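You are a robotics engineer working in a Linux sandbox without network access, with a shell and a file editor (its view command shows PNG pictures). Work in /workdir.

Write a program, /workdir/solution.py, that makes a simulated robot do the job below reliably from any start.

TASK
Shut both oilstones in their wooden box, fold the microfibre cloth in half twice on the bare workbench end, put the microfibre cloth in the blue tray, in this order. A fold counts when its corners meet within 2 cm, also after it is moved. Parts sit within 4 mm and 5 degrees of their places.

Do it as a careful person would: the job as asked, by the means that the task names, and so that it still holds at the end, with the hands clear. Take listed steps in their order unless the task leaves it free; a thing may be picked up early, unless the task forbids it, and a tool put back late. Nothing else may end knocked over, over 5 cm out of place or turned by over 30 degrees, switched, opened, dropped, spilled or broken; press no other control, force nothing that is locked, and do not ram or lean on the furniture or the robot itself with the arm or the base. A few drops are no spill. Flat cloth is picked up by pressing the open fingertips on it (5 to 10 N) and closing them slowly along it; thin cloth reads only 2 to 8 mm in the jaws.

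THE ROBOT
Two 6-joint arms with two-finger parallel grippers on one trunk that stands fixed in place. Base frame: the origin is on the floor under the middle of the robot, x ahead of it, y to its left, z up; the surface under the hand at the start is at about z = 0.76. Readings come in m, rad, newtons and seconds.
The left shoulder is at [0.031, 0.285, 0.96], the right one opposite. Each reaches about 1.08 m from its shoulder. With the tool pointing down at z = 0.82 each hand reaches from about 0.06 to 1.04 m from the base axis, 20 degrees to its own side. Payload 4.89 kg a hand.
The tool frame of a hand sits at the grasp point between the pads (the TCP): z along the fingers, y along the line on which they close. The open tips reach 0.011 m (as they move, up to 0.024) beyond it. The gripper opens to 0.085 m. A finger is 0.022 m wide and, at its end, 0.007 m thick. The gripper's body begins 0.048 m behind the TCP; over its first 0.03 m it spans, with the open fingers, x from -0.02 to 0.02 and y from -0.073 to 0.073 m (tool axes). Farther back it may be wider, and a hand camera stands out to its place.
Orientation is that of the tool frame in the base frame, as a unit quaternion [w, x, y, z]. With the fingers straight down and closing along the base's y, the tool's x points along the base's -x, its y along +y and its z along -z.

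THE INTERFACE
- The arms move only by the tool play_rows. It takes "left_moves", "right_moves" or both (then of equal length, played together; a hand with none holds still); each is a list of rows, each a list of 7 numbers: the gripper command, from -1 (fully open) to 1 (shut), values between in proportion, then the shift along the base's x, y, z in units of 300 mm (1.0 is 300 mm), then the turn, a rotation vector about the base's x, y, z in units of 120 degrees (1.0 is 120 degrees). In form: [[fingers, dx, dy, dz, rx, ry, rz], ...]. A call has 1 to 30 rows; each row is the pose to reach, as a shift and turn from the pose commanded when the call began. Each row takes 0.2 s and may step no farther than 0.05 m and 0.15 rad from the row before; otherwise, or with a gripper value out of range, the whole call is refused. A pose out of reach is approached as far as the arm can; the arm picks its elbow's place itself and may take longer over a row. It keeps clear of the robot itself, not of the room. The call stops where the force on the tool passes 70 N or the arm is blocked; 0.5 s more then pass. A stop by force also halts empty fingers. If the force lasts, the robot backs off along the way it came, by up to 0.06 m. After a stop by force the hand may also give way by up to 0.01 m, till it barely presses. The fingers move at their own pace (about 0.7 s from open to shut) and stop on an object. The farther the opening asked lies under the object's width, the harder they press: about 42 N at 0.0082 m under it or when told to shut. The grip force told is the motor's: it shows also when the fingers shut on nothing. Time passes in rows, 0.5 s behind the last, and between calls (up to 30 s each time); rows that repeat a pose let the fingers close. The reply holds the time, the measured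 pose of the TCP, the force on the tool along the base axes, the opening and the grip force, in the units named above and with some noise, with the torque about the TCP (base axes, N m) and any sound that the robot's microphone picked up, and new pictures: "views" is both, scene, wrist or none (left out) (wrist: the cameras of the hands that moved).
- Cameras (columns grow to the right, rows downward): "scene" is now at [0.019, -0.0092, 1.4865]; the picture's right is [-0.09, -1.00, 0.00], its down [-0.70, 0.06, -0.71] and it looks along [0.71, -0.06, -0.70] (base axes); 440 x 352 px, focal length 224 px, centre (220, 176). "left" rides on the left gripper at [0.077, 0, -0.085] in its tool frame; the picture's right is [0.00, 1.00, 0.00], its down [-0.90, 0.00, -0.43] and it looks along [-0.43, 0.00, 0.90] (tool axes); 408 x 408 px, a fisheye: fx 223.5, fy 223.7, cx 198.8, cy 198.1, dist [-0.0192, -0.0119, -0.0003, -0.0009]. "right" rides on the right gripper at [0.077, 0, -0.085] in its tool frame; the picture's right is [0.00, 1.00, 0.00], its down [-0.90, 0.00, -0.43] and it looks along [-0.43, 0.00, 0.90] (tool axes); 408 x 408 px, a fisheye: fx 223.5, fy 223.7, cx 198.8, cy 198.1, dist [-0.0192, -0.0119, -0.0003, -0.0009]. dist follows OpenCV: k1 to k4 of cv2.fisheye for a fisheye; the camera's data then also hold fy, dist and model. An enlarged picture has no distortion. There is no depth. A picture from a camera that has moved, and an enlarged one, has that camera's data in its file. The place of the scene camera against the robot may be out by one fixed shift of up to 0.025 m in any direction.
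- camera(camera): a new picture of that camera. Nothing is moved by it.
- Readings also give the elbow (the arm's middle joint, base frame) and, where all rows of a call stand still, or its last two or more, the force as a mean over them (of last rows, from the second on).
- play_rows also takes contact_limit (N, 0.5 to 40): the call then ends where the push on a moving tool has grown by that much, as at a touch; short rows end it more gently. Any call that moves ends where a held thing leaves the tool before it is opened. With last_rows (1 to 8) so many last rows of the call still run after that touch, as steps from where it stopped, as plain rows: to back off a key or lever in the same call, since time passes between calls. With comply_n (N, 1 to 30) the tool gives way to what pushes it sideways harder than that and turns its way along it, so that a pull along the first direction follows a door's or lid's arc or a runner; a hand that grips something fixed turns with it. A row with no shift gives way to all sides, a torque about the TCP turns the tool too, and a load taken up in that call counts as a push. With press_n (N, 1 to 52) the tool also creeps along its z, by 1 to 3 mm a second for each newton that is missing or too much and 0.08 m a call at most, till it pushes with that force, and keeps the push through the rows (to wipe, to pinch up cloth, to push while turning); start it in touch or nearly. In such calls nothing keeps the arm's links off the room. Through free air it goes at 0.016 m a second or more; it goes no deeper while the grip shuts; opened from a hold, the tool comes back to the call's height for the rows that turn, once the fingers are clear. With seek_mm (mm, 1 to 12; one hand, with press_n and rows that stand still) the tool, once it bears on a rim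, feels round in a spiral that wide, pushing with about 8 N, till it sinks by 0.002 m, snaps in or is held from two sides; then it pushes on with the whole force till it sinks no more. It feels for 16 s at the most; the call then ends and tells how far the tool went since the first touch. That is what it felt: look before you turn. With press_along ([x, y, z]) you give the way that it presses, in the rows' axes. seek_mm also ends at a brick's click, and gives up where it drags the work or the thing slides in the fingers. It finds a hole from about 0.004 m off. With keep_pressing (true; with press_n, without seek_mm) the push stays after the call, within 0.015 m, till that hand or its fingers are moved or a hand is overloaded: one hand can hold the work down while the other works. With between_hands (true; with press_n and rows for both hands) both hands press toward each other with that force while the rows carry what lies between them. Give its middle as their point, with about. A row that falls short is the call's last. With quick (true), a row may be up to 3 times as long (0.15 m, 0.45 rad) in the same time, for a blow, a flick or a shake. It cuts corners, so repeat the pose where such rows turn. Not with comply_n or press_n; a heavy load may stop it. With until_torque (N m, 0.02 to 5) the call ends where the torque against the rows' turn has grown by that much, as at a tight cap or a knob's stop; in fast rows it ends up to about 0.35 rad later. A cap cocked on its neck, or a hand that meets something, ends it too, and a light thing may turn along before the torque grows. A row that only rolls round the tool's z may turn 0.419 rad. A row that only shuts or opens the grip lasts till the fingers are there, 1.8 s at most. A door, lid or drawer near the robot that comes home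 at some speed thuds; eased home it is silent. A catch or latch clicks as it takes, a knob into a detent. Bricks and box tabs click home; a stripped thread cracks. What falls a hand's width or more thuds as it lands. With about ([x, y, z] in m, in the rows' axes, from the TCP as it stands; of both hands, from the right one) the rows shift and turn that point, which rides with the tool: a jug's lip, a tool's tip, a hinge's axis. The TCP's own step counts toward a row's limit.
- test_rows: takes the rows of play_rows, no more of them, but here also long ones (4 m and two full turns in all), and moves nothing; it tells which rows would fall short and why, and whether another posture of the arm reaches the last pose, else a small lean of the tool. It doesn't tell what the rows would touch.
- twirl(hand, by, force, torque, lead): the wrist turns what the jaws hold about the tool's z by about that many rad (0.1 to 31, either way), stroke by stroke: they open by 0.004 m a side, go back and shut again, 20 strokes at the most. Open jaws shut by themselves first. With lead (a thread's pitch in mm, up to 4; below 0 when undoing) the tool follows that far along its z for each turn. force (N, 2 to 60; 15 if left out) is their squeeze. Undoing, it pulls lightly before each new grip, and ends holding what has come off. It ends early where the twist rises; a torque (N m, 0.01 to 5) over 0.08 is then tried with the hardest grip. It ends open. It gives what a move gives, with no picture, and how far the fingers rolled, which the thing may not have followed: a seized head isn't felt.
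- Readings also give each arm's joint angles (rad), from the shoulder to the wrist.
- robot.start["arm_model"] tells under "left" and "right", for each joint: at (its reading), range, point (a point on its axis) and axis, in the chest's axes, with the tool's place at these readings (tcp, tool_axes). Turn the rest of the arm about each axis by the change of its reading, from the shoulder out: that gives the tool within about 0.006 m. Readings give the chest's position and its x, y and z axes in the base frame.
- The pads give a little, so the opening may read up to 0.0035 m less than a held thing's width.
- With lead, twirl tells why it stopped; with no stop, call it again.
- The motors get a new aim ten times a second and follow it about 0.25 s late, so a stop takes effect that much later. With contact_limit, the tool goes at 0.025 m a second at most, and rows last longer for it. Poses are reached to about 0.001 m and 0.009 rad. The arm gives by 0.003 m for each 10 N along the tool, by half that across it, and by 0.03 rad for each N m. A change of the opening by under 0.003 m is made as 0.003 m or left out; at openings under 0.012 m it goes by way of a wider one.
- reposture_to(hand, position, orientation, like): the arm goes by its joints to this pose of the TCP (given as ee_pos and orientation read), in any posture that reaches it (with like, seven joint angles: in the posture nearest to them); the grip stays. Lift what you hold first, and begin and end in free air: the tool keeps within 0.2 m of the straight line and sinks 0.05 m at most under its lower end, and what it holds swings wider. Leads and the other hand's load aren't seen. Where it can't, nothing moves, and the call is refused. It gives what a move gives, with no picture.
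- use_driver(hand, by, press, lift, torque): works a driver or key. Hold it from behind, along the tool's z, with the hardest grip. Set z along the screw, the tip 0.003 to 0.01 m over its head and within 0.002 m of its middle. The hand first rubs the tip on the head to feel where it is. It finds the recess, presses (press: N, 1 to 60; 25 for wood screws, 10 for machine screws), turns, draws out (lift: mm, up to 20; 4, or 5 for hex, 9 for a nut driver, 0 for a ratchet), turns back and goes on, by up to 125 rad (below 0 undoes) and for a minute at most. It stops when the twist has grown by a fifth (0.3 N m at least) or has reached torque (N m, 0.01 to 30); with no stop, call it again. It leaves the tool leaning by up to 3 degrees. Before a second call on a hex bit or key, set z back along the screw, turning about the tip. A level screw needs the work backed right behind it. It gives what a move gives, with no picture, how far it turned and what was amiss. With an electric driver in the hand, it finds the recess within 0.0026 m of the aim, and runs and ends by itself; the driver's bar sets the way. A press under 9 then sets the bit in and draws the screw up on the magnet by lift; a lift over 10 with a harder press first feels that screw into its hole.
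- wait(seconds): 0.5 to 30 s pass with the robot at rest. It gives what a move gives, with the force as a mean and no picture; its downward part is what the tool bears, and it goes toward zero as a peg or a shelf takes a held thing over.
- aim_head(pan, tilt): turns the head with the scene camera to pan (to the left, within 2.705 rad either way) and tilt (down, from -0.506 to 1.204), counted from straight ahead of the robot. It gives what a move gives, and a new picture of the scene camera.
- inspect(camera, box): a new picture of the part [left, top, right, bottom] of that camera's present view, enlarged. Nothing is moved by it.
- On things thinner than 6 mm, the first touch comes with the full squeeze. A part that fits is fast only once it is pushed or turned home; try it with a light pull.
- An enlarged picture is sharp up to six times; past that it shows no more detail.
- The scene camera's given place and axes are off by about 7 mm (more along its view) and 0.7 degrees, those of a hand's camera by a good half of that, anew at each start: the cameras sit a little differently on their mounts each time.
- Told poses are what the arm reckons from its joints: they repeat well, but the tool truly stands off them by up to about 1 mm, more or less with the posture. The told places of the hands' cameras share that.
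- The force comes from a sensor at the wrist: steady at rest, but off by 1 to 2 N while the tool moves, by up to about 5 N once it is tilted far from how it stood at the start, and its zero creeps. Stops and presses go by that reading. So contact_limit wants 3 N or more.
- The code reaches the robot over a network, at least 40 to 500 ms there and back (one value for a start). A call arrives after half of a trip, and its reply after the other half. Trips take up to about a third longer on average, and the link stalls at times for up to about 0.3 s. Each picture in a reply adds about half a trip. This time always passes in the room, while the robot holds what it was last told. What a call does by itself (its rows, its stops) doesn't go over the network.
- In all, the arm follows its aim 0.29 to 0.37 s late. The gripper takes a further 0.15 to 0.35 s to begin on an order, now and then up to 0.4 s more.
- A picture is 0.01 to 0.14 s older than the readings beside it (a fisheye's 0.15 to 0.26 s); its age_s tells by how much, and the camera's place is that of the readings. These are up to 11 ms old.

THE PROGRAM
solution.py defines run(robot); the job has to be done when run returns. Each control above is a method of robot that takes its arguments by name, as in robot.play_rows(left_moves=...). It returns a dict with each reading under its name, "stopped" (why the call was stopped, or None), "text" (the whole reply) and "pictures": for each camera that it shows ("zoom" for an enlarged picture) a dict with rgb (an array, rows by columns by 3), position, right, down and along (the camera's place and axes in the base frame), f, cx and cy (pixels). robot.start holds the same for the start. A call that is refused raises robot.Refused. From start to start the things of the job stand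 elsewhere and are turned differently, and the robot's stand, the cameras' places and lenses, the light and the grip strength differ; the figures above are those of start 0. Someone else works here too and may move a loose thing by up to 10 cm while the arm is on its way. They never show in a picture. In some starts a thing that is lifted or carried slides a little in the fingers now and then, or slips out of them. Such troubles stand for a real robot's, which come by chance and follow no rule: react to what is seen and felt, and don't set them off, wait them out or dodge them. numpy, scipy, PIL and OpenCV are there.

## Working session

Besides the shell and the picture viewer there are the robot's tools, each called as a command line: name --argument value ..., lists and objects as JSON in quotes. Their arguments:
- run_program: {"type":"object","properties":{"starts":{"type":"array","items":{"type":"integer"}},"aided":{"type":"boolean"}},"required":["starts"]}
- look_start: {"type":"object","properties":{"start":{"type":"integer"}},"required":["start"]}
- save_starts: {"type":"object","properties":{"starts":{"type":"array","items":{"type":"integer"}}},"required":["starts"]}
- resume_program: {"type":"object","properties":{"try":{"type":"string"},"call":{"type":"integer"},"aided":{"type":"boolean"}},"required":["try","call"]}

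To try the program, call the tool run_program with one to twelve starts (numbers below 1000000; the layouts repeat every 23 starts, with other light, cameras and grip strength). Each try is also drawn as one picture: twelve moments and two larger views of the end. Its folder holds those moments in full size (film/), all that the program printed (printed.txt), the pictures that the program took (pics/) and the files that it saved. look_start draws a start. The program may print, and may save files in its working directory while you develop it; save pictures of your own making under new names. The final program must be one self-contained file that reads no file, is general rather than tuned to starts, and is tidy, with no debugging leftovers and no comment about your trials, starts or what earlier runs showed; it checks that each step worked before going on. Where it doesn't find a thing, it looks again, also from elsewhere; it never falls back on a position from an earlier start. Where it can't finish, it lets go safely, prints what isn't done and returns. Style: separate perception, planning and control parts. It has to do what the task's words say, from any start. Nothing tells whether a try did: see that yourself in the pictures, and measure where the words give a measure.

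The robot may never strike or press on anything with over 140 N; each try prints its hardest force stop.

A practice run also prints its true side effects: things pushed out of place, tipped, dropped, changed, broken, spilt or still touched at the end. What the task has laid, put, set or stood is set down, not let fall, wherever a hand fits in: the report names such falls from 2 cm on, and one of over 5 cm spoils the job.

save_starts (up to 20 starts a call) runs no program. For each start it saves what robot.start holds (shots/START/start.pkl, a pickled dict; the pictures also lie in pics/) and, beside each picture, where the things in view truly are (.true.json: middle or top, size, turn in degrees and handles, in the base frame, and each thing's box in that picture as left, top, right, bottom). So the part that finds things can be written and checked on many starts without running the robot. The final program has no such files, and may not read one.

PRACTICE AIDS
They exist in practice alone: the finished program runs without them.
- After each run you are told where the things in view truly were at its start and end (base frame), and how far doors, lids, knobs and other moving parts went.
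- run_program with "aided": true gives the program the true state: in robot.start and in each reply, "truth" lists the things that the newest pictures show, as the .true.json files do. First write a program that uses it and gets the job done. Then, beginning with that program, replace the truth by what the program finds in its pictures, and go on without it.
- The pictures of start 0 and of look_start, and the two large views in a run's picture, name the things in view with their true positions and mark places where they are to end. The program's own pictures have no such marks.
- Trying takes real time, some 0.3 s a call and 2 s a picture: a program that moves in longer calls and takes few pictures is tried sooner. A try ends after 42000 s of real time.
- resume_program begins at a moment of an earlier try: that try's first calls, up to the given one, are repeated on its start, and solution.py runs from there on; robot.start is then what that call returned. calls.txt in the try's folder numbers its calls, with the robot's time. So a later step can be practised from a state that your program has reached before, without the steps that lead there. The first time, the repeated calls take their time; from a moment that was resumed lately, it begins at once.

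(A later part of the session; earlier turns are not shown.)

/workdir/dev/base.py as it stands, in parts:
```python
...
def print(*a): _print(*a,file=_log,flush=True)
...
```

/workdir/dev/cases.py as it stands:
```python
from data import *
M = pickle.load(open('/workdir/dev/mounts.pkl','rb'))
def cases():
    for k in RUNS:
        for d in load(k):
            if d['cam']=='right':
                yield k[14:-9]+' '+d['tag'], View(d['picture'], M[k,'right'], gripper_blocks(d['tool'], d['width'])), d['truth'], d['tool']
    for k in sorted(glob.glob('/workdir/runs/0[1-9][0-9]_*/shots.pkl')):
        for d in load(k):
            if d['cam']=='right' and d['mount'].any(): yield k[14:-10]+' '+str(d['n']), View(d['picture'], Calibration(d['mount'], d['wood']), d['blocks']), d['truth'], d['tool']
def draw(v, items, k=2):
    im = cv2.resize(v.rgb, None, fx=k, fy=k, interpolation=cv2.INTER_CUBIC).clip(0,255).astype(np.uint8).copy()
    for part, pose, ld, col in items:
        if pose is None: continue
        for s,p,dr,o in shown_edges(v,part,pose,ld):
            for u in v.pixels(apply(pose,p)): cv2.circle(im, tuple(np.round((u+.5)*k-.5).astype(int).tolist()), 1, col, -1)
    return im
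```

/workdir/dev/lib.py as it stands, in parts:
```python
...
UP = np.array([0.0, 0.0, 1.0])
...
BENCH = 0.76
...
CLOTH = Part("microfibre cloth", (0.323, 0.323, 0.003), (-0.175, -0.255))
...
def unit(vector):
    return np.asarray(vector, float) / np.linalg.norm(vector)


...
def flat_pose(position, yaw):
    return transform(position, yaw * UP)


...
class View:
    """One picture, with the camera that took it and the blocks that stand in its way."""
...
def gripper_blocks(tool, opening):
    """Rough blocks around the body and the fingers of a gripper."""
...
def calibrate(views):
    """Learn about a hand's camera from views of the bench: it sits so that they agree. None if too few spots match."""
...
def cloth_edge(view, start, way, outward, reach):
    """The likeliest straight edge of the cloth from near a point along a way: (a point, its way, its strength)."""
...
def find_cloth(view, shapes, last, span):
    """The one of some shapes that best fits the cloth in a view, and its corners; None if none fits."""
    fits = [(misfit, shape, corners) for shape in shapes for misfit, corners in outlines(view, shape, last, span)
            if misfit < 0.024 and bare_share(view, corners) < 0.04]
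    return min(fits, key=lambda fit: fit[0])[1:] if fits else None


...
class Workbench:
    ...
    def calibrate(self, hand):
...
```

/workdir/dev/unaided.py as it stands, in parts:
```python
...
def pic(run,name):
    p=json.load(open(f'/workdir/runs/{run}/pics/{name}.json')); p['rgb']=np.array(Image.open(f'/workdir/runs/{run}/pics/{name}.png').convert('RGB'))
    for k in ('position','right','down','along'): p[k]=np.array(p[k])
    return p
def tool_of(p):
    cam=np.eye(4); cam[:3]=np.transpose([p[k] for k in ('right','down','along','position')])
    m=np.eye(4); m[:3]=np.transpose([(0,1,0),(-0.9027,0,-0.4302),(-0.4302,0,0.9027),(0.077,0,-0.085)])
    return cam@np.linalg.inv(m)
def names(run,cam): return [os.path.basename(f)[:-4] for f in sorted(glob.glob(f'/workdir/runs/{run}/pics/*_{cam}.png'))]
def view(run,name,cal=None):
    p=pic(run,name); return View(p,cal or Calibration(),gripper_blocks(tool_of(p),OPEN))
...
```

```bash
cd /workdir && sed -n 930,1346p solution.py
```

```text
                return TRAY_FLOOR
        return BENCH

    def wide_views(self, point):
        """Views of the bench around a point: from the head, from each hand held high, and with the head turned."""
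        rig = self.rig
        yield rig.look("scene")
        for hand in reversed(HANDS):
            rig.park(*HANDS)
            yield rig.look_from(hand, viewpoint(rig.arms[hand], point, 0.45, 0.0))
        rig.park(*HANDS)
        for pan in (0.0, -0.4, 0.4):
            rig.robot.aim_head(pan=pan, tilt=0.72)
            yield rig.look("scene")

    def overview(self):
        """Find the tray and the cloth roughly."""
        ahead = np.array([0.72, -0.05, BENCH])
        for view in self.wide_views(ahead):
            view = View(view.picture, Calibration(wood=bench_colour([view], ahead)), view.blocks)
            trays, cloths = patches(view, TRAY, ahead, 0.8, 0.4), patches(view, CLOTH, ahead, 0.6, 0.55)
            if trays and cloths:
                return trays[0], cloths[0]
        raise Trouble("the tray and the cloth are not to be seen")

    def survey(self):
        """Learn where things are, and how the right hand's camera sits."""
        self.poses[TRAY], cloth = self.overview()
        self.poses[CLOTH] = flat_pose(cloth[:3, 3], 0.0)
        self.rig.park("left")
        self.calibrate("right")
        self.poses[BOX] = flat_pose(self.between() + (0.10, 0.0, 0.0), 0.0)
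        self.locate(BOX, 0.33)
        self.locate(BOX)
        self.poses.update({part: self.poses[TRAY] for part in (LONG_STONE, SHORT_STONE, LID)})

    def between(self):
        """A point of the bench between the tray and the cloth."""
        return 0.55 * self.poses[TRAY][:3, 3] + 0.45 * self.poses[CLOTH][:3, 3]

    def calibrate(self, hand):
        views = []
        for back in (0.05, 0.10):
            views += [self.rig.look_from(hand, pose)
                      for pose in calibration_poses(self.rig.arms[hand], self.between() - (back, 0.0, 0.0))]
            calibration = calibrate(views)
            if calibration:
                self.rig.calibrations[hand] = calibration
                return
        raise Trouble(f"the bench shows too little grain to check the {hand} camera by")

    def spot(self, view, part, span=0.24, leaning=False, expected=False):
        """Look for a part in a view, at its last place and around it. True if it is there.

        Less evidence will do for a part that is just where it is expected."""
        last, load = self.poses[part], self.load if part is BOX else ()
        starts = [flat_pose((*pose[:2, 3], self.floor(part, pose[:3, 3])), yaw_of(pose))
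                  for pose in (last, *likely_poses(view, part, last[:3, 3], span, load))
                  if not load or pose[:3, 0] @ last[:3, 0] > 0]
        fits = [(*fit_lying(view, part, start, load), 0.0) for start in starts]
        if expected:
            fits.append((*fit_lying(view, part, last, load, 0.002), 0.1))
        if leaning:
            fits += [(*fit_leaning(view, part, start), -0.1) for start in (last, *starts)]
        pose, share, credit = max(fits, key=lambda fit: fit[1] + fit[2])
        if share + 1.5 * credit < part.evidence:
            return False
        if part is TRAY:
            pose = flat_pose(pose[:3, 3], nearest_angle(yaw_of(pose), yaw_of(last), np.pi / 2))
        self.poses[part] = pose
        return True

    def locate(self, part, height=0.20, leaning=False):
        """Go and find a part, from several sides if need be. Gives the view that shows it."""
        arm, point = self.rig.arms["right"], self.poses[part][:3, 3]
        yaw = nearest_angle(yaw_of(self.poses[part]), arm.outward(point), np.pi) if part is BOX else 0.0
        for pose, span in search_views(arm, point, yaw, height):
            view = self.rig.look_from("right", pose)
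            if self.spot(view, part, span, leaning):
                return view
        raise Trouble(f"the {part.name} is not to be seen")

    def outline(self, hand, *shapes):
        """Go and find the cloth in one of some shapes, with the other hand's camera if need be: (shape, corners)."""
        found = self.search_cloth(hand, shapes)
        if not found:
            other, = set(HANDS) - {hand}
            self.rig.park(hand)
            found = self.search_cloth(other, shapes)
            self.rig.park(other)
        if not found:
            raise Trouble("the cloth is not to be seen lying flat or neatly folded")
        self.poses[CLOTH] = pose_of(found[1])
        return found

    def search_cloth(self, hand, shapes):
        last, height = self.poses[CLOTH], 0.20 + max(shapes[0].size) / 2
        for pose, span in search_views(self.rig.arms[hand], last[:3, 3], 0.0, height):
            found = find_cloth(self.rig.look_from(hand, pose), shapes, last, span)
            if found:
                return found
        return None


class Packing:
    """The right hand puts the stones in the box and the lid on it."""
    hand = "right"

    def __init__(self, rig, bench):
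        self.rig, self.bench, self.arm = rig, bench, rig.arms[self.hand]
        self.homes = {}     # where each part lay at first, in the frame of the tray

    def pack(self, part):
        trouble = None
        for attempt in range(6):
            try:
                self.bring(part, attempt)
                if self.is_seated(part):
                    return
            except Trouble as latest:
                trouble = latest
        raise trouble or Trouble(f"the {part.name} does not stay in its place")

    def bring(self, part, attempt):
        seat, hold = self.take(part, attempt)
        try:
            self.put_in(part, seat, hold)
        except Trouble:
            if self.holds(part):
                self.put_back(part, hold)
            raise
        finally:
            self.bench.poses[part] = self.rig.tool(self.hand) @ np.linalg.inv(hold)
            self.rig.withdraw([self.hand], part.size[1] + 0.014)

    def holds(self, part):
        return abs(self.rig.width(self.hand) - part.size[1]) < 0.005

    def carry(self, part, *poses, step=0.025):
        stopped = self.rig.move(self.hand, *poses, step=step, settle=1)
        if stopped or not self.holds(part):
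            raise Trouble(f"the {part.name} was lost or held up on its way")

    def over(self, pose, hold):
        """The tool's pose that holds a part level over a pose, just clear of all else on the bench."""
        level = flat_pose((*pose[:2, 3], max(CARRY_HEIGHT, pose[2, 3] + 0.02)), yaw_of(pose))
        return self.arm.within(level @ hold)

    def lift(self, part, hold):
        tool = self.rig.aims[self.hand]
        rise = max(CARRY_HEIGHT - (tool @ np.linalg.inv(hold))[2, 3], 0.0)
        self.carry(part, self.arm.within(shifted(tool, rise * UP)), step=0.012)

    def approach(self, part, leaning):
        """Find a part, and stand over it with open fingers: (its pose, its seat, the hold)."""
        rig, bench = self.rig, self.bench
        for _ in range(4):
            view = bench.locate(TRAY, 0.28)
            in_tray = overlaps(TRAY, bench.poses[TRAY], bench.poses[part][:3, 3])
            if not (in_tray and bench.spot(view, part, 0.3, leaning)):
                bench.locate(part, 0.22, leaning)
            source, seat, hold = plan_hold(self.arm, part, bench.poses[part], seat_in(bench.poses[BOX], part))
            rig.travel({self.hand: self.arm.within(shifted(source @ hold, 0.045 * UP))}, OPEN)
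            found = bench.spot(rig.look(self.hand), part, 0.24, leaning, expected=True)
            if found and np.linalg.norm((bench.poses[part] - source)[:3, 3]) < 0.012:
                return turned_like(bench.poses[part], source), seat, hold
        raise Trouble(f"the {part.name} does not stay in one place")

    def take(self, part, attempt):
        """Grip a part where it lies: (its seat, the hold)."""
        rig = self.rig
        source, seat, hold = self.approach(part, attempt > 0)
        self.homes.setdefault(part, np.linalg.inv(self.bench.poses[TRAY]) @ source)
        grip, opening = self.arm.within(source @ hold, spare=0.002), part.size[1] + (0.02, 0.01)[attempt % 2]
        rig.move(self.hand, shifted(grip, 0.025 * UP), opening=opening, settle=1)
        rig.feel(self.hand, grip, 6)
        if rig.tool(self.hand)[2, 3] - grip[2, 3] < 0.006:
            rig.set_jaws([self.hand], 0.0)
            if self.holds(part):
                return seat, np.linalg.inv(source) @ rig.tool(self.hand)
        rig.withdraw([self.hand], opening)
        raise Trouble(f"the fingers did not get hold of the {part.name}")

    def take_aim(self, part, seat, hold):
        """Hold a part beside the box and measure both in one picture: (seat, hold)."""
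        rig, bench = self.rig, self.bench
        misses = 0
        for _ in range(8):
            box = turned_like(bench.poses[BOX], seat)
            near = -np.sign(box[:3, 1] @ direction(self.arm.outward(box[:3, 3])))
            along, aside = ((0.03, 0.075), (0.03, -0.075), (0.09, 0.04), (-0.06, -0.04))[misses % 4]
            self.carry(part, self.over(box @ transform((along, near * aside, 0.0)), hold))
            view, tool = rig.look(self.hand), rig.tool(self.hand)
            held, share = fit_held(view, part, tool @ np.linalg.inv(hold))
            if share < 0.3:
                raise Trouble(f"the {part.name} does not sit right in the fingers")
            hold = np.linalg.inv(held) @ tool
            if not bench.spot(view.behind(part_block(part, held)), BOX, 0.3, expected=True):
                misses += 1
            elif np.linalg.norm((turned_like(bench.poses[BOX], box) - box)[:2, [0, 3]] * (0.1, 1.0)) < 0.015:
                return turned_like(seat_in(bench.poses[BOX], part), seat), hold
            else:
                misses = 0
        raise Trouble("the box is not where it was")

    def put_in(self, part, seat, hold):
        """Bring a part over its seat and lower it; if it does not go in, aim anew and feel farther around."""
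        for rings in (1, 2, 3):
            self.lift(part, hold)
            seat, hold = self.take_aim(part, seat, hold)
            start = self.arm.within(shifted(seat @ hold, DROP * UP), about=seat[:3, 3] + 0.012 * UP, spare=0.002)
            tips = apply(seat @ hold, fingertip(part.size[1]) * UP)
            if tilt_of(start @ np.linalg.inv(hold)) > 0.07 or tips[2] < BENCH + BOX.size[2] - 0.002:
                raise Trouble(f"the {part.name} cannot go in the way it is held")
            self.carry(part, self.over(seat, hold), start, step=0.015)
            if self.lower(part, start, plan_nudges(self.arm, seat, rings)):
                return
        raise Trouble(f"the {part.name} does not go home")

    def lower(self, part, start, nudges):
        """Feel a part down into its seat, trying each nudge aside where it meets the rim. True if it is home."""
        def gap_left(above, force):
            self.rig.feel(self.hand, shifted(above, -(DROP + 0.010) * UP), force)
            if not self.holds(part):
                raise Trouble(f"the {part.name} slipped out of the fingers")
            return self.rig.tool(self.hand)[2, 3] - start[2, 3] + DROP

        for nudge in nudges:
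            above = shifted(start, nudge)
            if nudge.any():
                self.carry(part, above, step=0.006)
            if gap_left(above, 5) < 0.0075:
                return abs(gap_left(above, 12)) < 0.004
        return False

    def put_back(self, part, hold):
        home = turned_like(self.bench.poses[TRAY] @ self.homes[part], self.rig.tool(self.hand) @ np.linalg.inv(hold))
        self.lift(part, hold)
        self.carry(part, self.over(home, hold))
        self.rig.feel(self.hand, self.arm.within(shifted(home @ hold, -0.015 * UP), spare=0.002), 5)

    def is_seated(self, part):
        """Look whether a part sits in its place."""
        bench = self.bench
        box, load = bench.poses[BOX], (LID,) if part is LID else (*bench.load, part)
        yaw = nearest_angle(yaw_of(box), self.arm.outward(box[:3, 3]), np.pi)
        for turn in (0.6, -0.6):
            view = self.rig.look_from(self.hand, viewpoint(self.arm, box[:3, 3], 0.20, yaw + turn))
            box, share = fit_lying(view, BOX, box, load)
            pose, own = fit_lying(view, part, seat_in(box, part), spread=0.003)
            off = np.linalg.inv(seat_in(box, part)) @ pose
            if min(share, own) > 0.45 and np.linalg.norm(off[:3, 3]) < 0.004 and abs(yaw_of(off)) < np.radians(5):
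                bench.poses[BOX], bench.load = box, load
                return True
        return False


class Folding:
    """Both hands fold the cloth, and the right one tows it into the tray."""

    def __init__(self, rig, bench):
        self.rig, self.bench = rig, bench
        self.front = None       # how near to the robot the bench is known to reach

    def fold_twice(self):
        """Fold the cloth in half, looking before and after each fold, till it lies folded twice."""
        rig, bench = self.rig, self.bench
        rig.park("right")
        bench.calibrate("left")
        shape, corners = bench.outline("left", CLOTH)
        self.front = min(corners[:, 0].min(), corners_of(TRAY, bench.poses[TRAY])[:, 0].min())
        for _ in range(8):
            fold, shapes = FOLDS[shape], [shape]
            if self.take_edge(fold, corners):
                shapes.append(fold.result)
                corners = corners - GATHERED * direction(yaw_of(pose_of(corners)) + fold.way)
                try:
                    self.lay_over(fold, self.draw_back(corners) if shape is CLOTH else corners)
                except Trouble:
                    rig.stand_down()
            rig.park("right")
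            shape, corners = bench.outline("left", *shapes)
            if shape is QUARTERED:
                rig.park("left")
                return
        raise Trouble("the cloth does not stay in the fingers")

    def put_away(self):
        """Tow the folded cloth, looking before and after, till it lies in the tray."""
        bench = self.bench
        bench.locate(BOX)
        for _ in range(5):
            bench.locate(TRAY, 0.28)
            _, corners = bench.outline("right", QUARTERED)
            if overlaps(TRAY, bench.poses[TRAY], corners.mean(0), -QUARTERED.size[0] / 2):
                return
            self.tow(corners)
        raise Trouble("the cloth does not come to lie in the tray")

    def holds(self, hand):
        return self.rig.width(hand) > 0.0015

    def sight(self, hand, corners, index, within, evidence=0.25):
        """Where a hand's camera shows a corner of the cloth, if that is near where it should be; else None."""
        corner = cloth_corner(self.rig.look(hand), corners, index, evidence)
        return corner if corner is not None and np.linalg.norm(corner - corners[index]) < within else None

    def pinch(self, poses, corners, landmarks, opening):
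        """Set open fingers down astride an edge of the cloth and pinch it up. True if all hands hold it.

        Each hand first makes sure, by its landmark among the corners, that the cloth is still there."""
        rig, hands = self.rig, list(poses)
        rig.move_together({hand: [shifted(poses[hand], (corners[0, 2] - BENCH + 0.013) * UP)] for hand in hands},
                          opening, settle=1)
        for hand in hands:
            rig.feel(hand, shifted(poses[hand], -0.007 * UP), 3.5)
        if all(self.sight(hand, corners, landmarks[hand], 0.02, 0.12) is not None for hand in hands):
            rig.pinch(hands)
            if all(map(self.holds, hands)):
                return True
        rig.withdraw(hands, opening)
        return False

    def carry(self, paths):
        """Carry the cloth along paths, by hand. True if all hands got there with it."""
        stopped = self.rig.play({hand: [(self.rig.arms[hand].within(pose, spare=0.002), 0.0) for pose in path]
                                 for hand, path in paths.items()})
        return not stopped and all(map(self.holds, paths))

    def take_edge(self, fold, corners):
        """Look closely at the edge that is to go over, and pinch it up. True if that worked."""
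        yaw = yaw_of(pose_of(corners))
        above = {grip.hand: fold_pose(fold, grip, yaw, corners[grip.corner], 0.012, 0.07) for grip in fold.grips}
        self.rig.travel(above, OPEN)
        seen = {grip: self.sight(grip.hand, corners, grip.corner, 0.015) for grip in fold.grips}
        if any(corner is None for corner in seen.values()):
            return False
        poses = {grip.hand: fold_pose(fold, grip, yaw, (corner + corners[grip.corner]) / 2, 0.014, 0.0)
                 for grip, corner in seen.items()}
        return self.pinch(poses, corners, {grip.hand: grip.corner for grip in fold.grips}, 0.04)

    def draw_back(self, corners):
        """Draw the open cloth toward the robot, clear of what stands behind it. Gives its corners."""
        aims = self.rig.aims
        pull = -np.clip(0.13 + corners[:, 0].min() - self.front, 0.0, 0.18) * pose_of(corners)[:3, 0]
        shifts = (0.0 * UP, 0.01 * UP, pull + 0.015 * UP)
        if not self.carry({hand: route([shifted(aims[hand], shift) for shift in shifts], 0.015) for hand in HANDS}):
            raise Trouble("the cloth was lost or held up on its way")
        return corners + pull

    def lay_over(self, fold, corners):
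        """Carry the pinched edge over to the opposite one, aiming anew on the way, and let go."""
        rig, yaw = self.rig, yaw_of(pose_of(corners))
        starts, aside = dict(rig.aims), fold.aside * direction(yaw + fold.way + np.pi / 2)
        targets = {grip: corners[grip.target] for grip in fold.grips}

        def paths(part):
            ends = {grip.hand: fold_pose(fold, grip, yaw, at + aside, -fold.short, fold.release)
                    for grip, at in targets.items()}
            return {hand: arch(starts[hand], end)[part] for hand, end in ends.items()}

        if self.carry(paths(slice(14))):
            for grip in fold.grips:
                seen = self.sight(grip.hand, corners, grip.target, 0.03)
                targets[grip] = targets[grip] if seen is None else seen
            if self.carry(paths(slice(14, None))):
                self.stroke_out([grip.hand for grip in fold.grips], direction(yaw + fold.way))
                self.bench.poses[CLOTH] = shifted(pose_of(corners), CLOTH.size[0] / 4 * direction(yaw + fold.way))
                return
        raise Trouble("the cloth was lost or held up on its way")

    def stroke_out(self, hands, way):
        """Let go of a fold, and pass the fingers low over its edge, which the pinch may have left standing."""
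        rig, strokes = self.rig, (0.008 * UP, 0.008 * UP + 0.045 * way, 0.08 * UP + 0.055 * way)
        rig.set_jaws(hands, 0.04)
        rig.move_together({hand: [shifted(rig.aims[hand], stroke) for stroke in strokes] for hand in hands}, step=0.014)

    def tow(self, corners):
        """Pinch the folded cloth by the edge that faces the tray, and draw it along the bench and over the rim."""
        rig, bench, arm = self.rig, self.bench, self.rig.arms["right"]
        cloth, tray = pose_of(corners), bench.poses[TRAY]
        heading = nearest_angle(yaw_of(cloth), bearing((tray - cloth)[:3, 3]), np.pi / 2)
        edge = np.argsort(corners @ direction(heading))[2:]
        point = corners[edge].mean(0) - 0.018 * direction(heading)
        yaw = nearest_angle(heading + np.pi / 2, arm.outward(point), np.pi)
        grip = arm.within(scoop_pose(point, yaw, heading), spare=0.002)
        landmark = min(edge, key=lambda end: corners[end] @ direction(yaw))
        middles, headings = plan_tow(cloth[:3, 3], heading, tray, bench.poses[BOX], self.front)
        rig.travel({"right": arm.within(shifted(grip, 0.07 * UP))}, OPEN)
        if self.pinch({"right": grip}, corners, {"right": landmark}, 0.056):
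            self.carry({"right": tow_poses(rig.aims["right"], middles, headings)})
            rig.withdraw(["right"], 0.05, 0.08)
            yaw = yaw_of(cloth) + tool_coordinates(rig.aims["right"])[3] - yaw
            bench.poses[CLOTH] = flat_pose(rig.aims["right"][:3, 3] - 0.052 * direction(headings[-1]), yaw)


def run(robot):
    """Do the job step by step; where a step cannot be done, let go and tell what is left."""
    rig = Rig(robot)
    bench = Workbench(rig)
    packing, folding = Packing(rig, bench), Folding(rig, bench)
    steps = [("find the things", bench.survey),
             ("put the long oilstone in the box", partial(packing.pack, LONG_STONE)),
             ("put the short oilstone in the box", partial(packing.pack, SHORT_STONE)),
             ("shut the box", partial(packing.pack, LID)),
             ("fold the cloth twice", folding.fold_twice),
             ("put the cloth in the tray", folding.put_away)]
    try:
        while steps:
            steps[0][1]()
            del steps[0]
    except (Trouble, robot.Refused) as trouble:
        print(f"Stopped: {trouble}.")
    finally:
        print(f"Not done: {'; '.join(name for name, _ in steps)}." if steps else "All done.")
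        with suppress(Trouble):
            rig.stand_down()
```

```bash
cd /workdir && ls runs/044_start23017 runs/044_start23017/pics runs/044_start23017/film; cat dev/sheet.py; cat dev/final.py; cat dev/rep.sh
```

```text
runs/044_start23017:
calls.txt
film
film.png
pics
printed.txt
solution.py

runs/044_start23017/film:
00_0s.png
01_21s.png
02_44s.png
03_70s.png
04_94s.png
05_117s.png
06_151s.png
07_179s.png
08_223s.png
09_278s.png
10_332s.png
11_397s.png

runs/044_start23017/pics:
000_left.json
000_left.png
000_right.json
000_right.png
000_scene.json
000_scene.png
001_scene.json
001_scene.png
004_right.json
004_right.png
007_right.json
007_right.png
009_right.json
009_right.png
012_right.json
012_right.png
015_right.json
015_right.png
017_right.json
017_right.png
020_right.json
020_right.png
022_right.json
022_right.png
030_right.json
030_right.png
039_right.json
039_right.png
042_right.json
042_right.png
044_right.json
044_right.png
053_right.json
053_right.png
062_right.json
062_right.png
064_right.json
064_right.png
067_right.json
067_right.png
074_right.json
074_right.png
083_right.json
083_right.png
087_left.json
087_left.png
089_left.json
089_left.png
092_left.json
092_left.png
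094_left.json
094_left.png
097_left.json
097_left.png
099_left.json
099_left.png
100_right.json
100_right.png
105_left.json
105_left.png
111_left.json
111_left.png
113_left.json
113_left.png
114_right.json
114_right.png
119_left.json
119_left.png
125_left.json
125_left.png
127_left.json
127_left.png
128_right.json
128_right.png
133_left.json
133_left.png
139_left.json
139_left.png
141_left.json
141_left.png
142_right.json
142_right.png
147_left.json
147_left.png
153_left.json
153_left.png
155_left.json
155_left.png
156_right.json
156_right.png
160_left.json
160_left.png
166_left.json
166_left.png
168_left.json
168_left.png
169_right.json
169_right.png
174_left.json
174_left.png
180_left.json
180_left.png
182_left.json
182_left.png
183_right.json
183_right.png
187_left.json
187_left.png
188_right.json
188_right.png
193_left.json
193_left.png
194_right.json
194_right.png
201_left.json
201_left.png
203_left.json
203_left.png
206_left.json
206_left.png
210_left.json
210_left.png
216_left.json
216_left.png
220_right.json
220_right.png
222_right.json
222_right.png
224_right.json
224_right.png
229_right.json
229_right.png
237_right.json
237_right.png
239_right.json
239_right.png
import sys,glob,os
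from PIL import Image,ImageDraw
run,lo,hi=sys.argv[1],int(sys.argv[2]),int(sys.argv[3]); out=sys.argv[4]
fs=[f for f in sorted(glob.glob(f'/workdir/runs/{run}/pics/*.png')) if lo<=int(os.path.basename(f)[:3])<=hi]
W=5; S=330
im=Image.new('RGB',(W*S,((len(fs)+W-1)//W)*S))
for i,f in enumerate(fs):
    p=Image.open(f).convert('RGB').resize((S,S)); ImageDraw.Draw(p).text((4,4),os.path.basename(f),fill=(255,255,0)); im.paste(p,(i%W*S,i//W*S))
im.save(out)
# builds the clean solution.py from src
import glob, re
src = ''.join(open(f).read() for f in sorted(glob.glob('/workdir/src/*.py')))
src = '\n'.join(l for l in src.split('\n') if not l.strip().startswith('log(') and 'EDGE_SCORES' not in l)
src = re.sub(r'\n{4,}', '\n\n\n', src).rstrip() + '\n'
open('/workdir/solution.py', 'w').write(src)
#!/bin/bash
# brief report of a run's logs
for d in /workdir/runs/$1_start*; do echo "== $(basename $d) $(grep -h DONE $d/log.txt) $(grep -c '^\[' $d/log.txt) shots"; grep -E "$2" $d/log.txt | cut -c1-${3:-190}; done
```

```bash
cd /workdir && python dev/sheet.py 044_start23017 97 133 view/x.png && python dev/sheet.py 044_start23017 174 239 view/y.png; ls src
```

```text
a_head.py
b_view.py
c_calib.py
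d1_parts.py
d2_cloth.py
e1_plan.py
e2_plan_cloth.py
f_control.py
g_job.py
h_cloth.py
```

View /workdir/view/x.png

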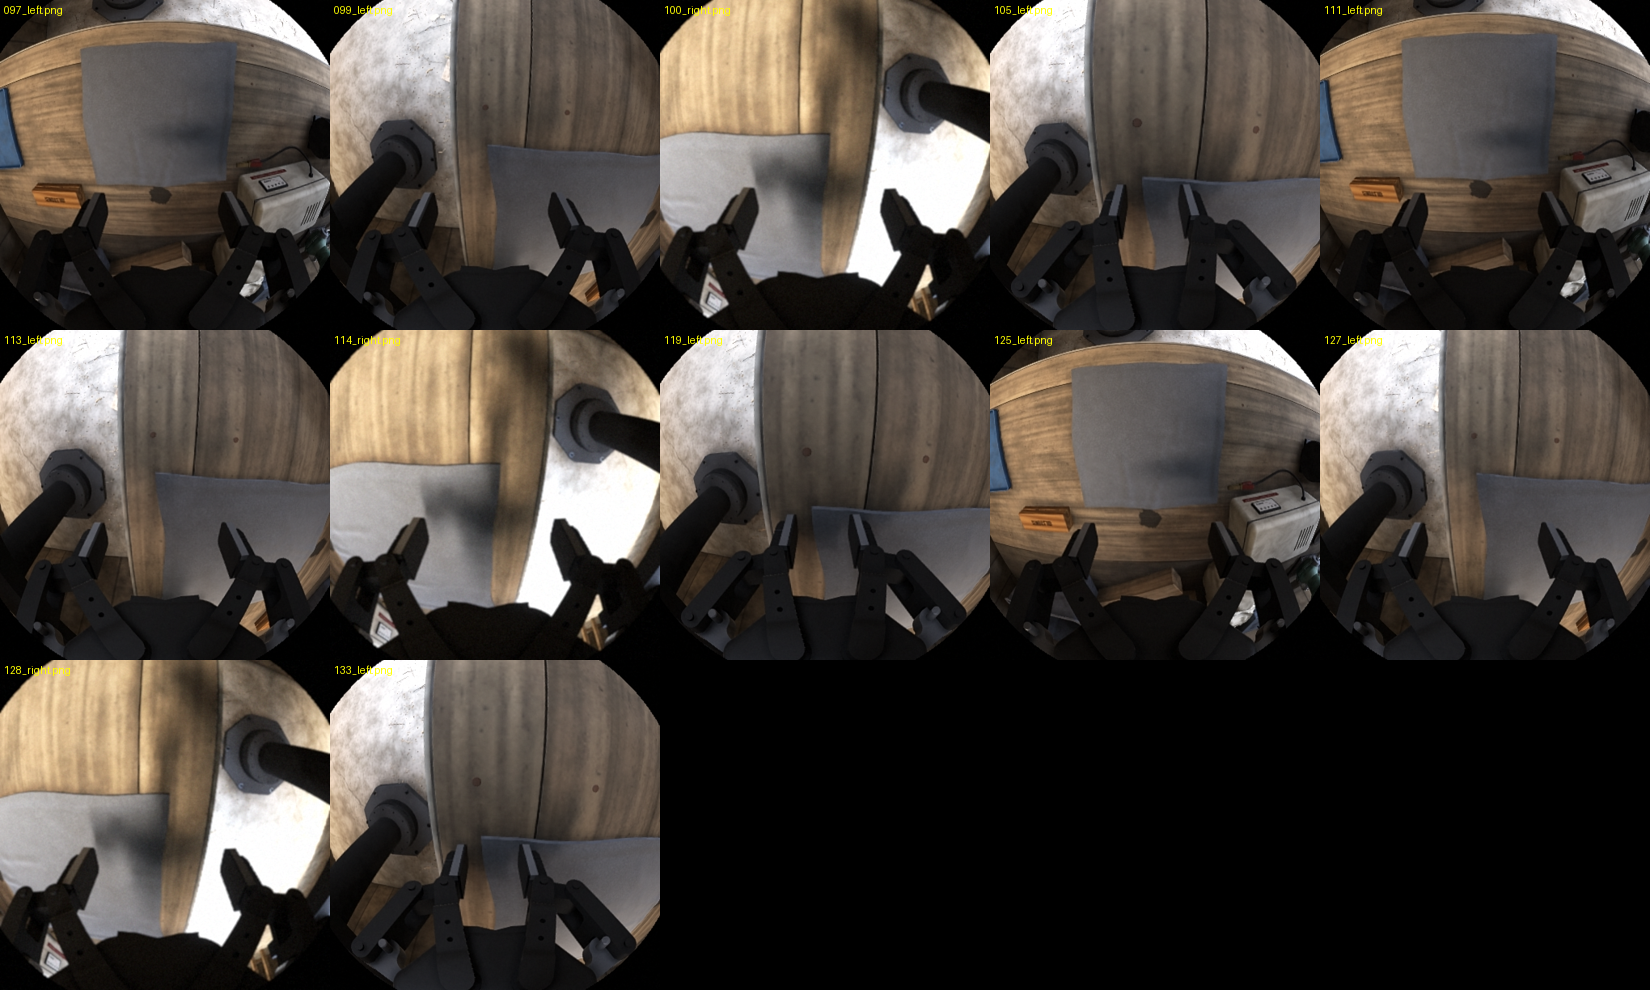

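```bash
cd /workdir && cat dev/lib.py | head -60; cat dev/folds.py | head -80; cat dev/t_touch.py | head -60; cat runs/044_start23017/pics/105_left.json; cat dev/unaided.py; cat dev/devlog.py
```

```text
"""Shut both oilstones in their box, fold the cloth twice and lay it in the tray.

Units are metres and radians, in the robot's base frame. Poses are 4x4 matrices.
The file goes through geometry, perception, planning and control, then the job.
"""
from contextlib import suppress
from dataclasses import dataclass
from functools import partial
from itertools import combinations, product

import cv2
import numpy as np
from scipy import ndimage
from scipy.optimize import least_squares
from scipy.spatial.distance import pdist
from scipy.spatial.transform import Rotation

HANDS = ("left", "right")
SIDE = {"left": 1.0, "right": -1.0}
UP = np.array([0.0, 0.0, 1.0])
OPEN = 0.085
CAMERA = (0.077, 0.0, 0.085)    # how far a hand's camera is behind and above its TCP

BENCH = 0.76
TRAY_FLOOR = BENCH + 0.004
STACK = 0.032                   # the height of the box with the stones in it
CARRY_HEIGHT = BENCH + 0.047
DROP = 0.019                    # how high over its seat a part is before it is lowered by feel
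GATHERED = 0.016                # how far a pinch draws the cloth toward the pinched edge
WHITE = 252.0                   # the level at which the cameras saturate


@dataclass(frozen=True)
class Part:
    """A thing of known size. Its frame is in the middle of its underside, x along its length."""
    name: str
    size: tuple
    tint: tuple                     # red over green and green over blue, in logarithms, against the bench
    evidence: float = 0.0           # the share of its edges that must show before it counts as seen
    mistakable: float = 0.0         # the turn that leaves it looking much the same
    bevel: float = 0.0009
    pockets: tuple = ()             # (middle, length, width, height of the floor) of each pocket in its top
    seat: tuple = (0.0, 0.0, 0.0)   # where it belongs, in the frame of the box
    grip_depth: float = 0.0         # how far the fingertips reach below its top


CLOTH = Part("microfibre cloth", (0.323, 0.323, 0.003), (-0.175, -0.255))
HALVED = Part("cloth folded once", (0.162, 0.326, 0.011), CLOTH.tint)
QUARTERED = Part("cloth folded twice", (0.166, 0.166, 0.018), CLOTH.tint)
TRAY = Part("blue tray", (0.232, 0.232, 0.020), (-0.43, -0.50), 0.65, bevel=0.002)
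BOX = Part("wooden box", (0.156, 0.054, 0.018), (0.22, 0.35), 0.56, np.pi,
           pockets=((-0.030, 0.082, 0.042, 0.008), (0.045, 0.052, 0.042, 0.008)))
LONG_STONE = Part("long oilstone", (0.080, 0.040, 0.024), (0.45, 0.28), 0.64,
                  bevel=0.002, seat=(-0.030, 0.0, 0.008), grip_depth=0.012)
SHORT_STONE = Part("short oilstone", (0.050, 0.040, 0.024), (-0.125, -0.145), 0.60, np.pi / 2,
                   bevel=0.002, seat=(0.045, 0.0, 0.008), grip_depth=0.012)
LID = Part("wooden lid", (0.156, 0.054, 0.023), (0.23, 0.34), 0.62, seat=(0.0, 0.0, 0.018), grip_depth=0.017)


class Trouble(Exception):
def fold1(c):
    K = corners(c); report(c, 'start')
    near = {'left': K[0], 'right': K[1]}
    ey = unit(K[0] - K[1]); ex = unit(K[3] + K[2] - K[0] - K[1]); ex[2]=0; a = np.arctan2(ex[1], ex[0])
    side = {'left': 1, 'right': -1}
    mid = K.mean(0)
    rots = {h: down(a - side[h] * np.pi / 2) for h in near}
    edge_pinch(c, {h: near[h] - side[h] * ey * 0.02 for h in near}, ex, rots)
    c.snap('scene'); report(c, 'pinched')
    c.play({h: c.line(h, c.cmd[h][0] + [0, 0, 0.01], step=0.01) + c.line(h, c.cmd[h][0] + [0, 0, 0.015] - ex * np.clip(K[2][0]-0.80,0.02,0.14), step=0.015, start=(c.cmd[h][0] + [0, 0, 0.01], rots[h])) for h in near})
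    print([c.last[h + '_width'] for h in near])
    zoom_at(c, mid, 0.25); report(c, 'dragged')
    K = corners(c); far = {'left': K[3], 'right': K[2]}
    goal = {h: far[h] - ex * 0.03 - side[h] * ey * 0.02 for h in far}
    for h in goal: goal[h][2] = 0.76 + 0.024 + 0.014
    c.play({h: arc(c, h, goal[h], 0.11) for h in far}); c.snap('left'); zoom_at(c, mid, 0.25); report(c, 'over')
    c.play({h: c.line(h, w=0.04, hold=3) for h in far})
    c.play({h: c.line(h, c.cmd[h][0] + [0, 0, 0.08], step=0.02) for h in far})
    park(c)
    zoom_at(c, mid, 0.25); report(c, 'fold1')

def fold2(c, **kw):
    K = corners(c); mid = K.mean(0)
    R = (K[1] + K[2]) / 2; L = (K[0] + K[3]) / 2
    ey = unit((L - R) * [1, 1, 0]); ex = np.array([ey[1], -ey[0], 0]); a = np.arctan2(ex[1], ex[0])
    at = kw.pop('at', 0.07)
    edge_pinch(c, {'left': R - ex * at}, ey, {'left': down(a)}, layers=2, **kw)
    c.snap('left', box=[100, 110, 300, 310]); report(c, 'pinched2')
    K = corners(c); L = (K[0] + K[3]) / 2
    goal = L - ex * at - ey * 0.03; goal[2] = 0.76 + 0.024 + 0.022
    P = arc(c, 'left', goal, 0.10)
    c.play({'left': P[:6]}); c.snap('left'); zoom_at(c, mid - ex * 0.08, 0.2); report(c, 'up2'); print(c.last['left_width'])
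    c.play({'left': P[6:]}); zoom_at(c, mid - ex * 0.08, 0.2); report(c, 'over2')
    c.go('left', w=0.04, hold=3)
    c.go('left', c.cmd['left'][0] + [0, 0, 0.08], step=0.02)
    c.snap('left')
    park(c, ['left'])
    zoom_at(c, mid - ex * 0.08, 0.2); report(c, 'fold2')

from cases import *
for k in sorted(glob.glob('/workdir/runs/018*/shots.pkl')):
    for d in load(k):
        if d['n']<78: continue
        z=d['tool'][2,3]
        if z>.82: continue
        v=View(d['picture'],Calibration(d['mount'],d['wood']),d['blocks']); K=np.array(d['truth'][CLOTH.name]['own_corners'])
        if np.linalg.norm(K[0]-K[3])>.3 :
            i=0 if d['cam']=='left' else 1
            lib.EDGE_SCORES.clear(); c=cloth_corner(v,K,i); print(k[-20:-10],d['n'],None if c is None else r(c-K[i]),lib.EDGE_SCORES)
        elif np.linalg.norm(K[0]-K[3])<.02 and np.linalg.norm(K[0]-K[1])>.3:
            ey=unit(K[0]-K[1]); ex=np.cross(ey,UP); C=np.array([K[0]-.16*ex,K[1]-.16*ex,K[1],K[0]]); C[:,2]=BENCH+.011
            lib.EDGE_SCORES.clear(); c=cloth_corner(v,C,2); print(k[-20:-10],d['n'],'half',None if c is None else r(c-C[2]),lib.EDGE_SCORES)
{"position": [0.54, 0.4216, 0.8706], "right": [0.9998, 0.0239, 0.001], "down": [0.021, -0.9018, 0.4316], "along": [0.0112, -0.4315, -0.902], "f": 223.5, "cx": 198.8, "cy": 198.1, "fy": 223.7, "dist": [-0.0192, -0.0119, -0.0003, -0.0009], "model": "fisheye", "age_s": 0.242}from cases import *
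import json,os
from PIL import Image
def pic(run,name):
    p=json.load(open(f'/workdir/runs/{run}/pics/{name}.json')); p['rgb']=np.array(Image.open(f'/workdir/runs/{run}/pics/{name}.png').convert('RGB'))
    for k in ('position','right','down','along'): p[k]=np.array(p[k])
    return p
def tool_of(p):
    cam=np.eye(4); cam[:3]=np.transpose([p[k] for k in ('right','down','along','position')])
    m=np.eye(4); m[:3]=np.transpose([(0,1,0),(-0.9027,0,-0.4302),(-0.4302,0,0.9027),(0.077,0,-0.085)])
    return cam@np.linalg.inv(m)
def names(run,cam): return [os.path.basename(f)[:-4] for f in sorted(glob.glob(f'/workdir/runs/{run}/pics/*_{cam}.png'))]
def view(run,name,cal=None):
    p=pic(run,name); return View(p,cal or Calibration(),gripper_blocks(tool_of(p),OPEN))
def cal(run,cam): return calibrate([view(run,n) for n in names(run,cam)[1:5]])


import os as _os, re as _re, pickle as _pickle, time as _time
_log = open('log.txt', 'a')
def log(*a):
    print(*a, file=_log, flush=True)
START = int((_re.findall(r'start(\d+)', _os.getcwd()) or [0])[-1])
TRUTH = {}
SHOTS = []
def note(rep):
    for t in rep.get('truth') or []: TRUTH[t['name']] = t
class Spy:
    def __init__(s, robot):
        s._r = robot; s.start = robot.start; s.Refused = robot.Refused; note(robot.start); s.n = 0
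    def __getattr__(s, name):
        f = getattr(s._r, name)
        def call(**kw):
            rep = f(**kw); note(rep); s.n += 1; s.last = rep
            if rep.get('stopped') and 'changed by as much' not in rep['stopped']: log('  STOP', s.n, rep['stopped'][:200])
            for line in rep['text'].split('\n'):
                if 'joints allow' in line or line.startswith('taken'): continue
                if ':' not in line[:45] or any(w in line for w in ('sound', 'heard', 'short', 'thud')):
                    if 'changed by as much' not in line: log('  TEXT', s.n, line[:200])
            return rep
        return call
def true_pose(part):
    t = TRUTH[part.name]
    return flat_pose([t['centre'][0], t['centre'][1], t['centre'][2] - part.size[2] / 2], np.radians(t['yaw']))
def r(x, k=1000): return np.round(np.asarray(x) * k, 1).tolist()
def terr(part, pose):
    if part.name not in TRUTH: return None
    t = true_pose(part)
    return r((pose - t)[:3, 3]), r(nearest_angle(yaw_of(pose) - yaw_of(t), 0, {BOX: 2 * np.pi, TRAY: np.pi / 2}.get(part, np.pi)), 57.3), TRUTH[part.name].get('tilt')
def trel(part):
    if part.name not in TRUTH or BOX.name not in TRUTH: return None
    e = np.linalg.inv(seat_in(true_pose(BOX), part)) @ true_pose(part)
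    return r(e[:3, 3]), r(nearest_angle(yaw_of(e), 0, np.pi), 57.3), TRUTH[part.name].get('tilt')
_look = Rig.look
def _spy_look(self, camera):
    v = _look(self, camera)
    SHOTS.append(dict(n=self.robot.n, cam=camera, picture=v.picture, mount=np.array(v.calibration.mount), wood=np.array(v.calibration.wood), blocks=v.blocks, truth=dict(TRUTH), tool=self.tool(camera) if camera in HANDS else None))
    log(f'[{self.robot.n} {camera} t={self.reading["time_s"]}]')
    return v
Rig.look = _spy_look
def dev_run(robot, body):
    import traceback
    try: body(Spy(robot))
    except Exception as e: log('EXCEPTION', traceback.format_exc()); print('EXCEPTION', repr(e))
    _pickle.dump(SHOTS, open('shots.pkl', 'wb'))
def edge_scores():
    out = list(EDGE_SCORES); EDGE_SCORES.clear(); return 'scores', (min(out), max(out)) if out else None
def corner_error(at):
    if CLOTH.name not in TRUTH: return None
    e = (at - np.array(TRUTH[CLOTH.name]['own_corners']))[:, :2]
    return [r(x) for x in e if np.linalg.norm(x) < 0.03]
def cloth_truth():
    if CLOTH.name not in TRUTH: return None
    K = np.array(TRUTH[CLOTH.name]['own_corners'])
    return 'TRUE', np.round((K - (0, 0, BENCH)) * 1000).astype(int).tolist(), [int(1000 * np.linalg.norm((K[i] - K[j])[:2])) for i, j in ((0, 3), (1, 2), (0, 1), (3, 2), (0, 2), (1, 3))]
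```

```bash
cd /workdir && cat dev/cases.py | head -30; cat dev/mk*.sh 2>/dev/null; ls dev/*.sh; head -20 dev/full.py; cat dev/mkres2.py | head -30; diff <(sed 's/^ *log(.*//' dev/lib.py) solution.py | head -40
cat > dev/t_land.py <<'EOF'
from unaided import *
import lib
run='044_start23017'
ns=names(run,'left'); print(ns)
c=calibrate([view(run,n) for n in ns[1:5]]); print(c)
v=view(run,'097_left',c)
shape,K=find_cloth(v,[CLOTH],flat_pose((0.68,0.2,BENCH),0),0.6); print(K)
for n in ['105_left','119_left','133_left','147_left','160_left','174_left','187_left']:
    p=pic(run,n); v=View(p,c,gripper_blocks(tool_of(p),0.04))
    corner=K[0]; ways=[unit(K[(0+s)%4]-corner) for s in (1,-1)]
    for reach in (0.03,0.008):
        edges=[cloth_edge(v,corner,way,side*np.cross(way,UP),reach) for way,side in zip(ways,(1,-1))]
        (first,second),ways,st=zip(*edges)
        corner=first+ways[0]*np.cross(second-first,ways[1])[2]/np.cross(*ways)[2]
        print(n,reach,np.round(st,3),np.round((corner-K[0])*1000,1))
EOF
cd dev && python t_land.py
```

```text
from data import *
M = pickle.load(open('/workdir/dev/mounts.pkl','rb'))
def cases():
    for k in RUNS:
        for d in load(k):
            if d['cam']=='right':
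                yield k[14:-9]+' '+d['tag'], View(d['picture'], M[k,'right'], gripper_blocks(d['tool'], d['width'])), d['truth'], d['tool']
    for k in sorted(glob.glob('/workdir/runs/0[1-9][0-9]_*/shots.pkl')):
        for d in load(k):
            if d['cam']=='right' and d['mount'].any(): yield k[14:-10]+' '+str(d['n']), View(d['picture'], Calibration(d['mount'], d['wood']), d['blocks']), d['truth'], d['tool']
def draw(v, items, k=2):
    im = cv2.resize(v.rgb, None, fx=k, fy=k, interpolation=cv2.INTER_CUBIC).clip(0,255).astype(np.uint8).copy()
    for part, pose, ld, col in items:
        if pose is None: continue
        for s,p,dr,o in shown_edges(v,part,pose,ld):
            for u in v.pixels(apply(pose,p)): cv2.circle(im, tuple(np.round((u+.5)*k-.5).astype(int).tolist()), 1, col, -1)
    return im
dev/last.sh
dev/rep.sh
dev/short.sh
dev/sum.sh
_run = run
def run(robot): dev_run(robot, _run)
# resume harness: short stone in hand at its first aiming picture. mkres2.py override run:pic ...
import sys; sys.path.insert(0,'/workdir/dev')
from unaided import *
state={}
for a in sys.argv[2:]:
    run,p=a.split(':'); c=cal(run,'right')
    pics=[f for f in sorted(os.listdir(f'/workdir/runs/{run}/pics')) if f.endswith('png') and not f.startswith('000')]
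    cams=[int(l.split()[0]) for l in open(f'/workdir/runs/{run}/calls.txt') if 'camera' in l]
    print(run,'call',cams[pics.index(f'{p}_right.png')],r(c.mount))
    state[int(run.split('start')[1])]=(c.mount.tolist(),np.array(c.wood).tolist())
src=''.join(open(f).read() for f in sorted(glob.glob('/workdir/src/*.py')))+open('/workdir/dev/devlog.py').read()
src+=f'STATE={state!r}\n'+open(sys.argv[1]).read()+'''
def body(robot):
    rig=Rig(robot); rig.calibrations['right']=Calibration(*map(np.array,STATE[START])); rig.jaws['right']=0.0
    bench=Workbench(rig); bench.load=(LONG_STONE,); p=Packing(rig,bench); rig.look('right')
    bench.poses[BOX]=true_pose(BOX); bench.poses[TRAY]=flat_pose((0.6,-0.6,BENCH),0)
    tool=rig.tool('right'); like=flat_pose((0,0,0),tool_coordinates(tool)[3])
    held=turned_like(true_pose(SHORT_STONE),like); seat=turned_like(seat_in(bench.poses[BOX],SHORT_STONE),like)
    log('truth',TRUTH[BOX.name],TRUTH[SHORT_STONE.name],'long',trel(LONG_STONE),'tool',r(tool_coordinates(tool)))
    p.put_in(SHORT_STONE,seat,np.linalg.inv(held)@tool); rig.look('right'); log('end',trel(SHORT_STONE))
def run(robot): dev_run(robot, body)
'''
open('/workdir/solution.py','w').write(src)
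477d476
< 
529d527
<     EDGE_SCORES.append(round(float(scores[i, j]), 2))
582,584d579
< EDGE_SCORES = []
< 
< 
957d951
< 
984d977
< 
1002d994
< 
1038d1029
< 
1040d1030
< 
1061d1050
< 
1114d1102
< 
1136d1123
< 
1158d1144
< 
1169d1154
< 
1196d1180
< 
1225d1208
< 
1241d1223
< 
1253d1234
< 
1265d1245
< 
1268d1247
< 
['000_left', '087_left', '089_left', '092_left', '094_left', '097_left', '099_left', '105_left', '111_left', '113_left', '119_left', '125_left', '127_left', '133_left', '139_left', '141_left', '147_left', '153_left', '155_left', '160_left', '166_left', '168_left', '174_left', '180_left', '182_left', '187_left', '193_left', '201_left', '203_left', '206_left', '210_left', '216_left']
Calibration(mount=array([-0.00165202, -0.00243651, -0.00975288,  0.00314308, -0.00092763,
        0.0045078 ]), wood=array([4.9225435, 4.702653 , 4.4115014], dtype=float32))
[[0.52643084 0.36481846 0.763     ]
 [0.5414984  0.03548003 0.763     ]
 [0.86829923 0.04051934 0.763     ]
 [0.85859978 0.36202556 0.763     ]]
105_left 0.03 [0.579 0.11 ] [  8.2 -30.6   0. ]
105_left 0.008 [0.845 0.111] [  7.4 -20.1   0. ]
119_left 0.03 [0.57  0.106] [  7.8 -30.6   0. ]
119_left 0.008 [0.837 0.119] [  7.  -20.2   0. ]
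133_left 0.03 [0.565 0.113] [  3.8 -18.6   0. ]
133_left 0.008 [0.81  0.143] [  3.5 -12.9   0. ]
147_left 0.03 [0.558 0.105] [  2.5 -13.1   0. ]
147_left 0.008 [0.766 0.135] [  2.1 -11.2   0. ]
160_left 0.03 [0.561 0.105] [  5.7 -20.3   0. ]
160_left 0.008 [0.824 0.133] [  5.2 -12.7   0. ]
174_left 0.03 [0.561 0.106] [  7.6 -29.7   0. ]
174_left 0.008 [0.835 0.13 ] [  6.7 -18.3   0. ]
187_left 0.03 [0.568 0.096] [  2.1 -11.2   0. ]
187_left 0.008 [0.745 0.112] [  1.1 -11.2   0. ]
```

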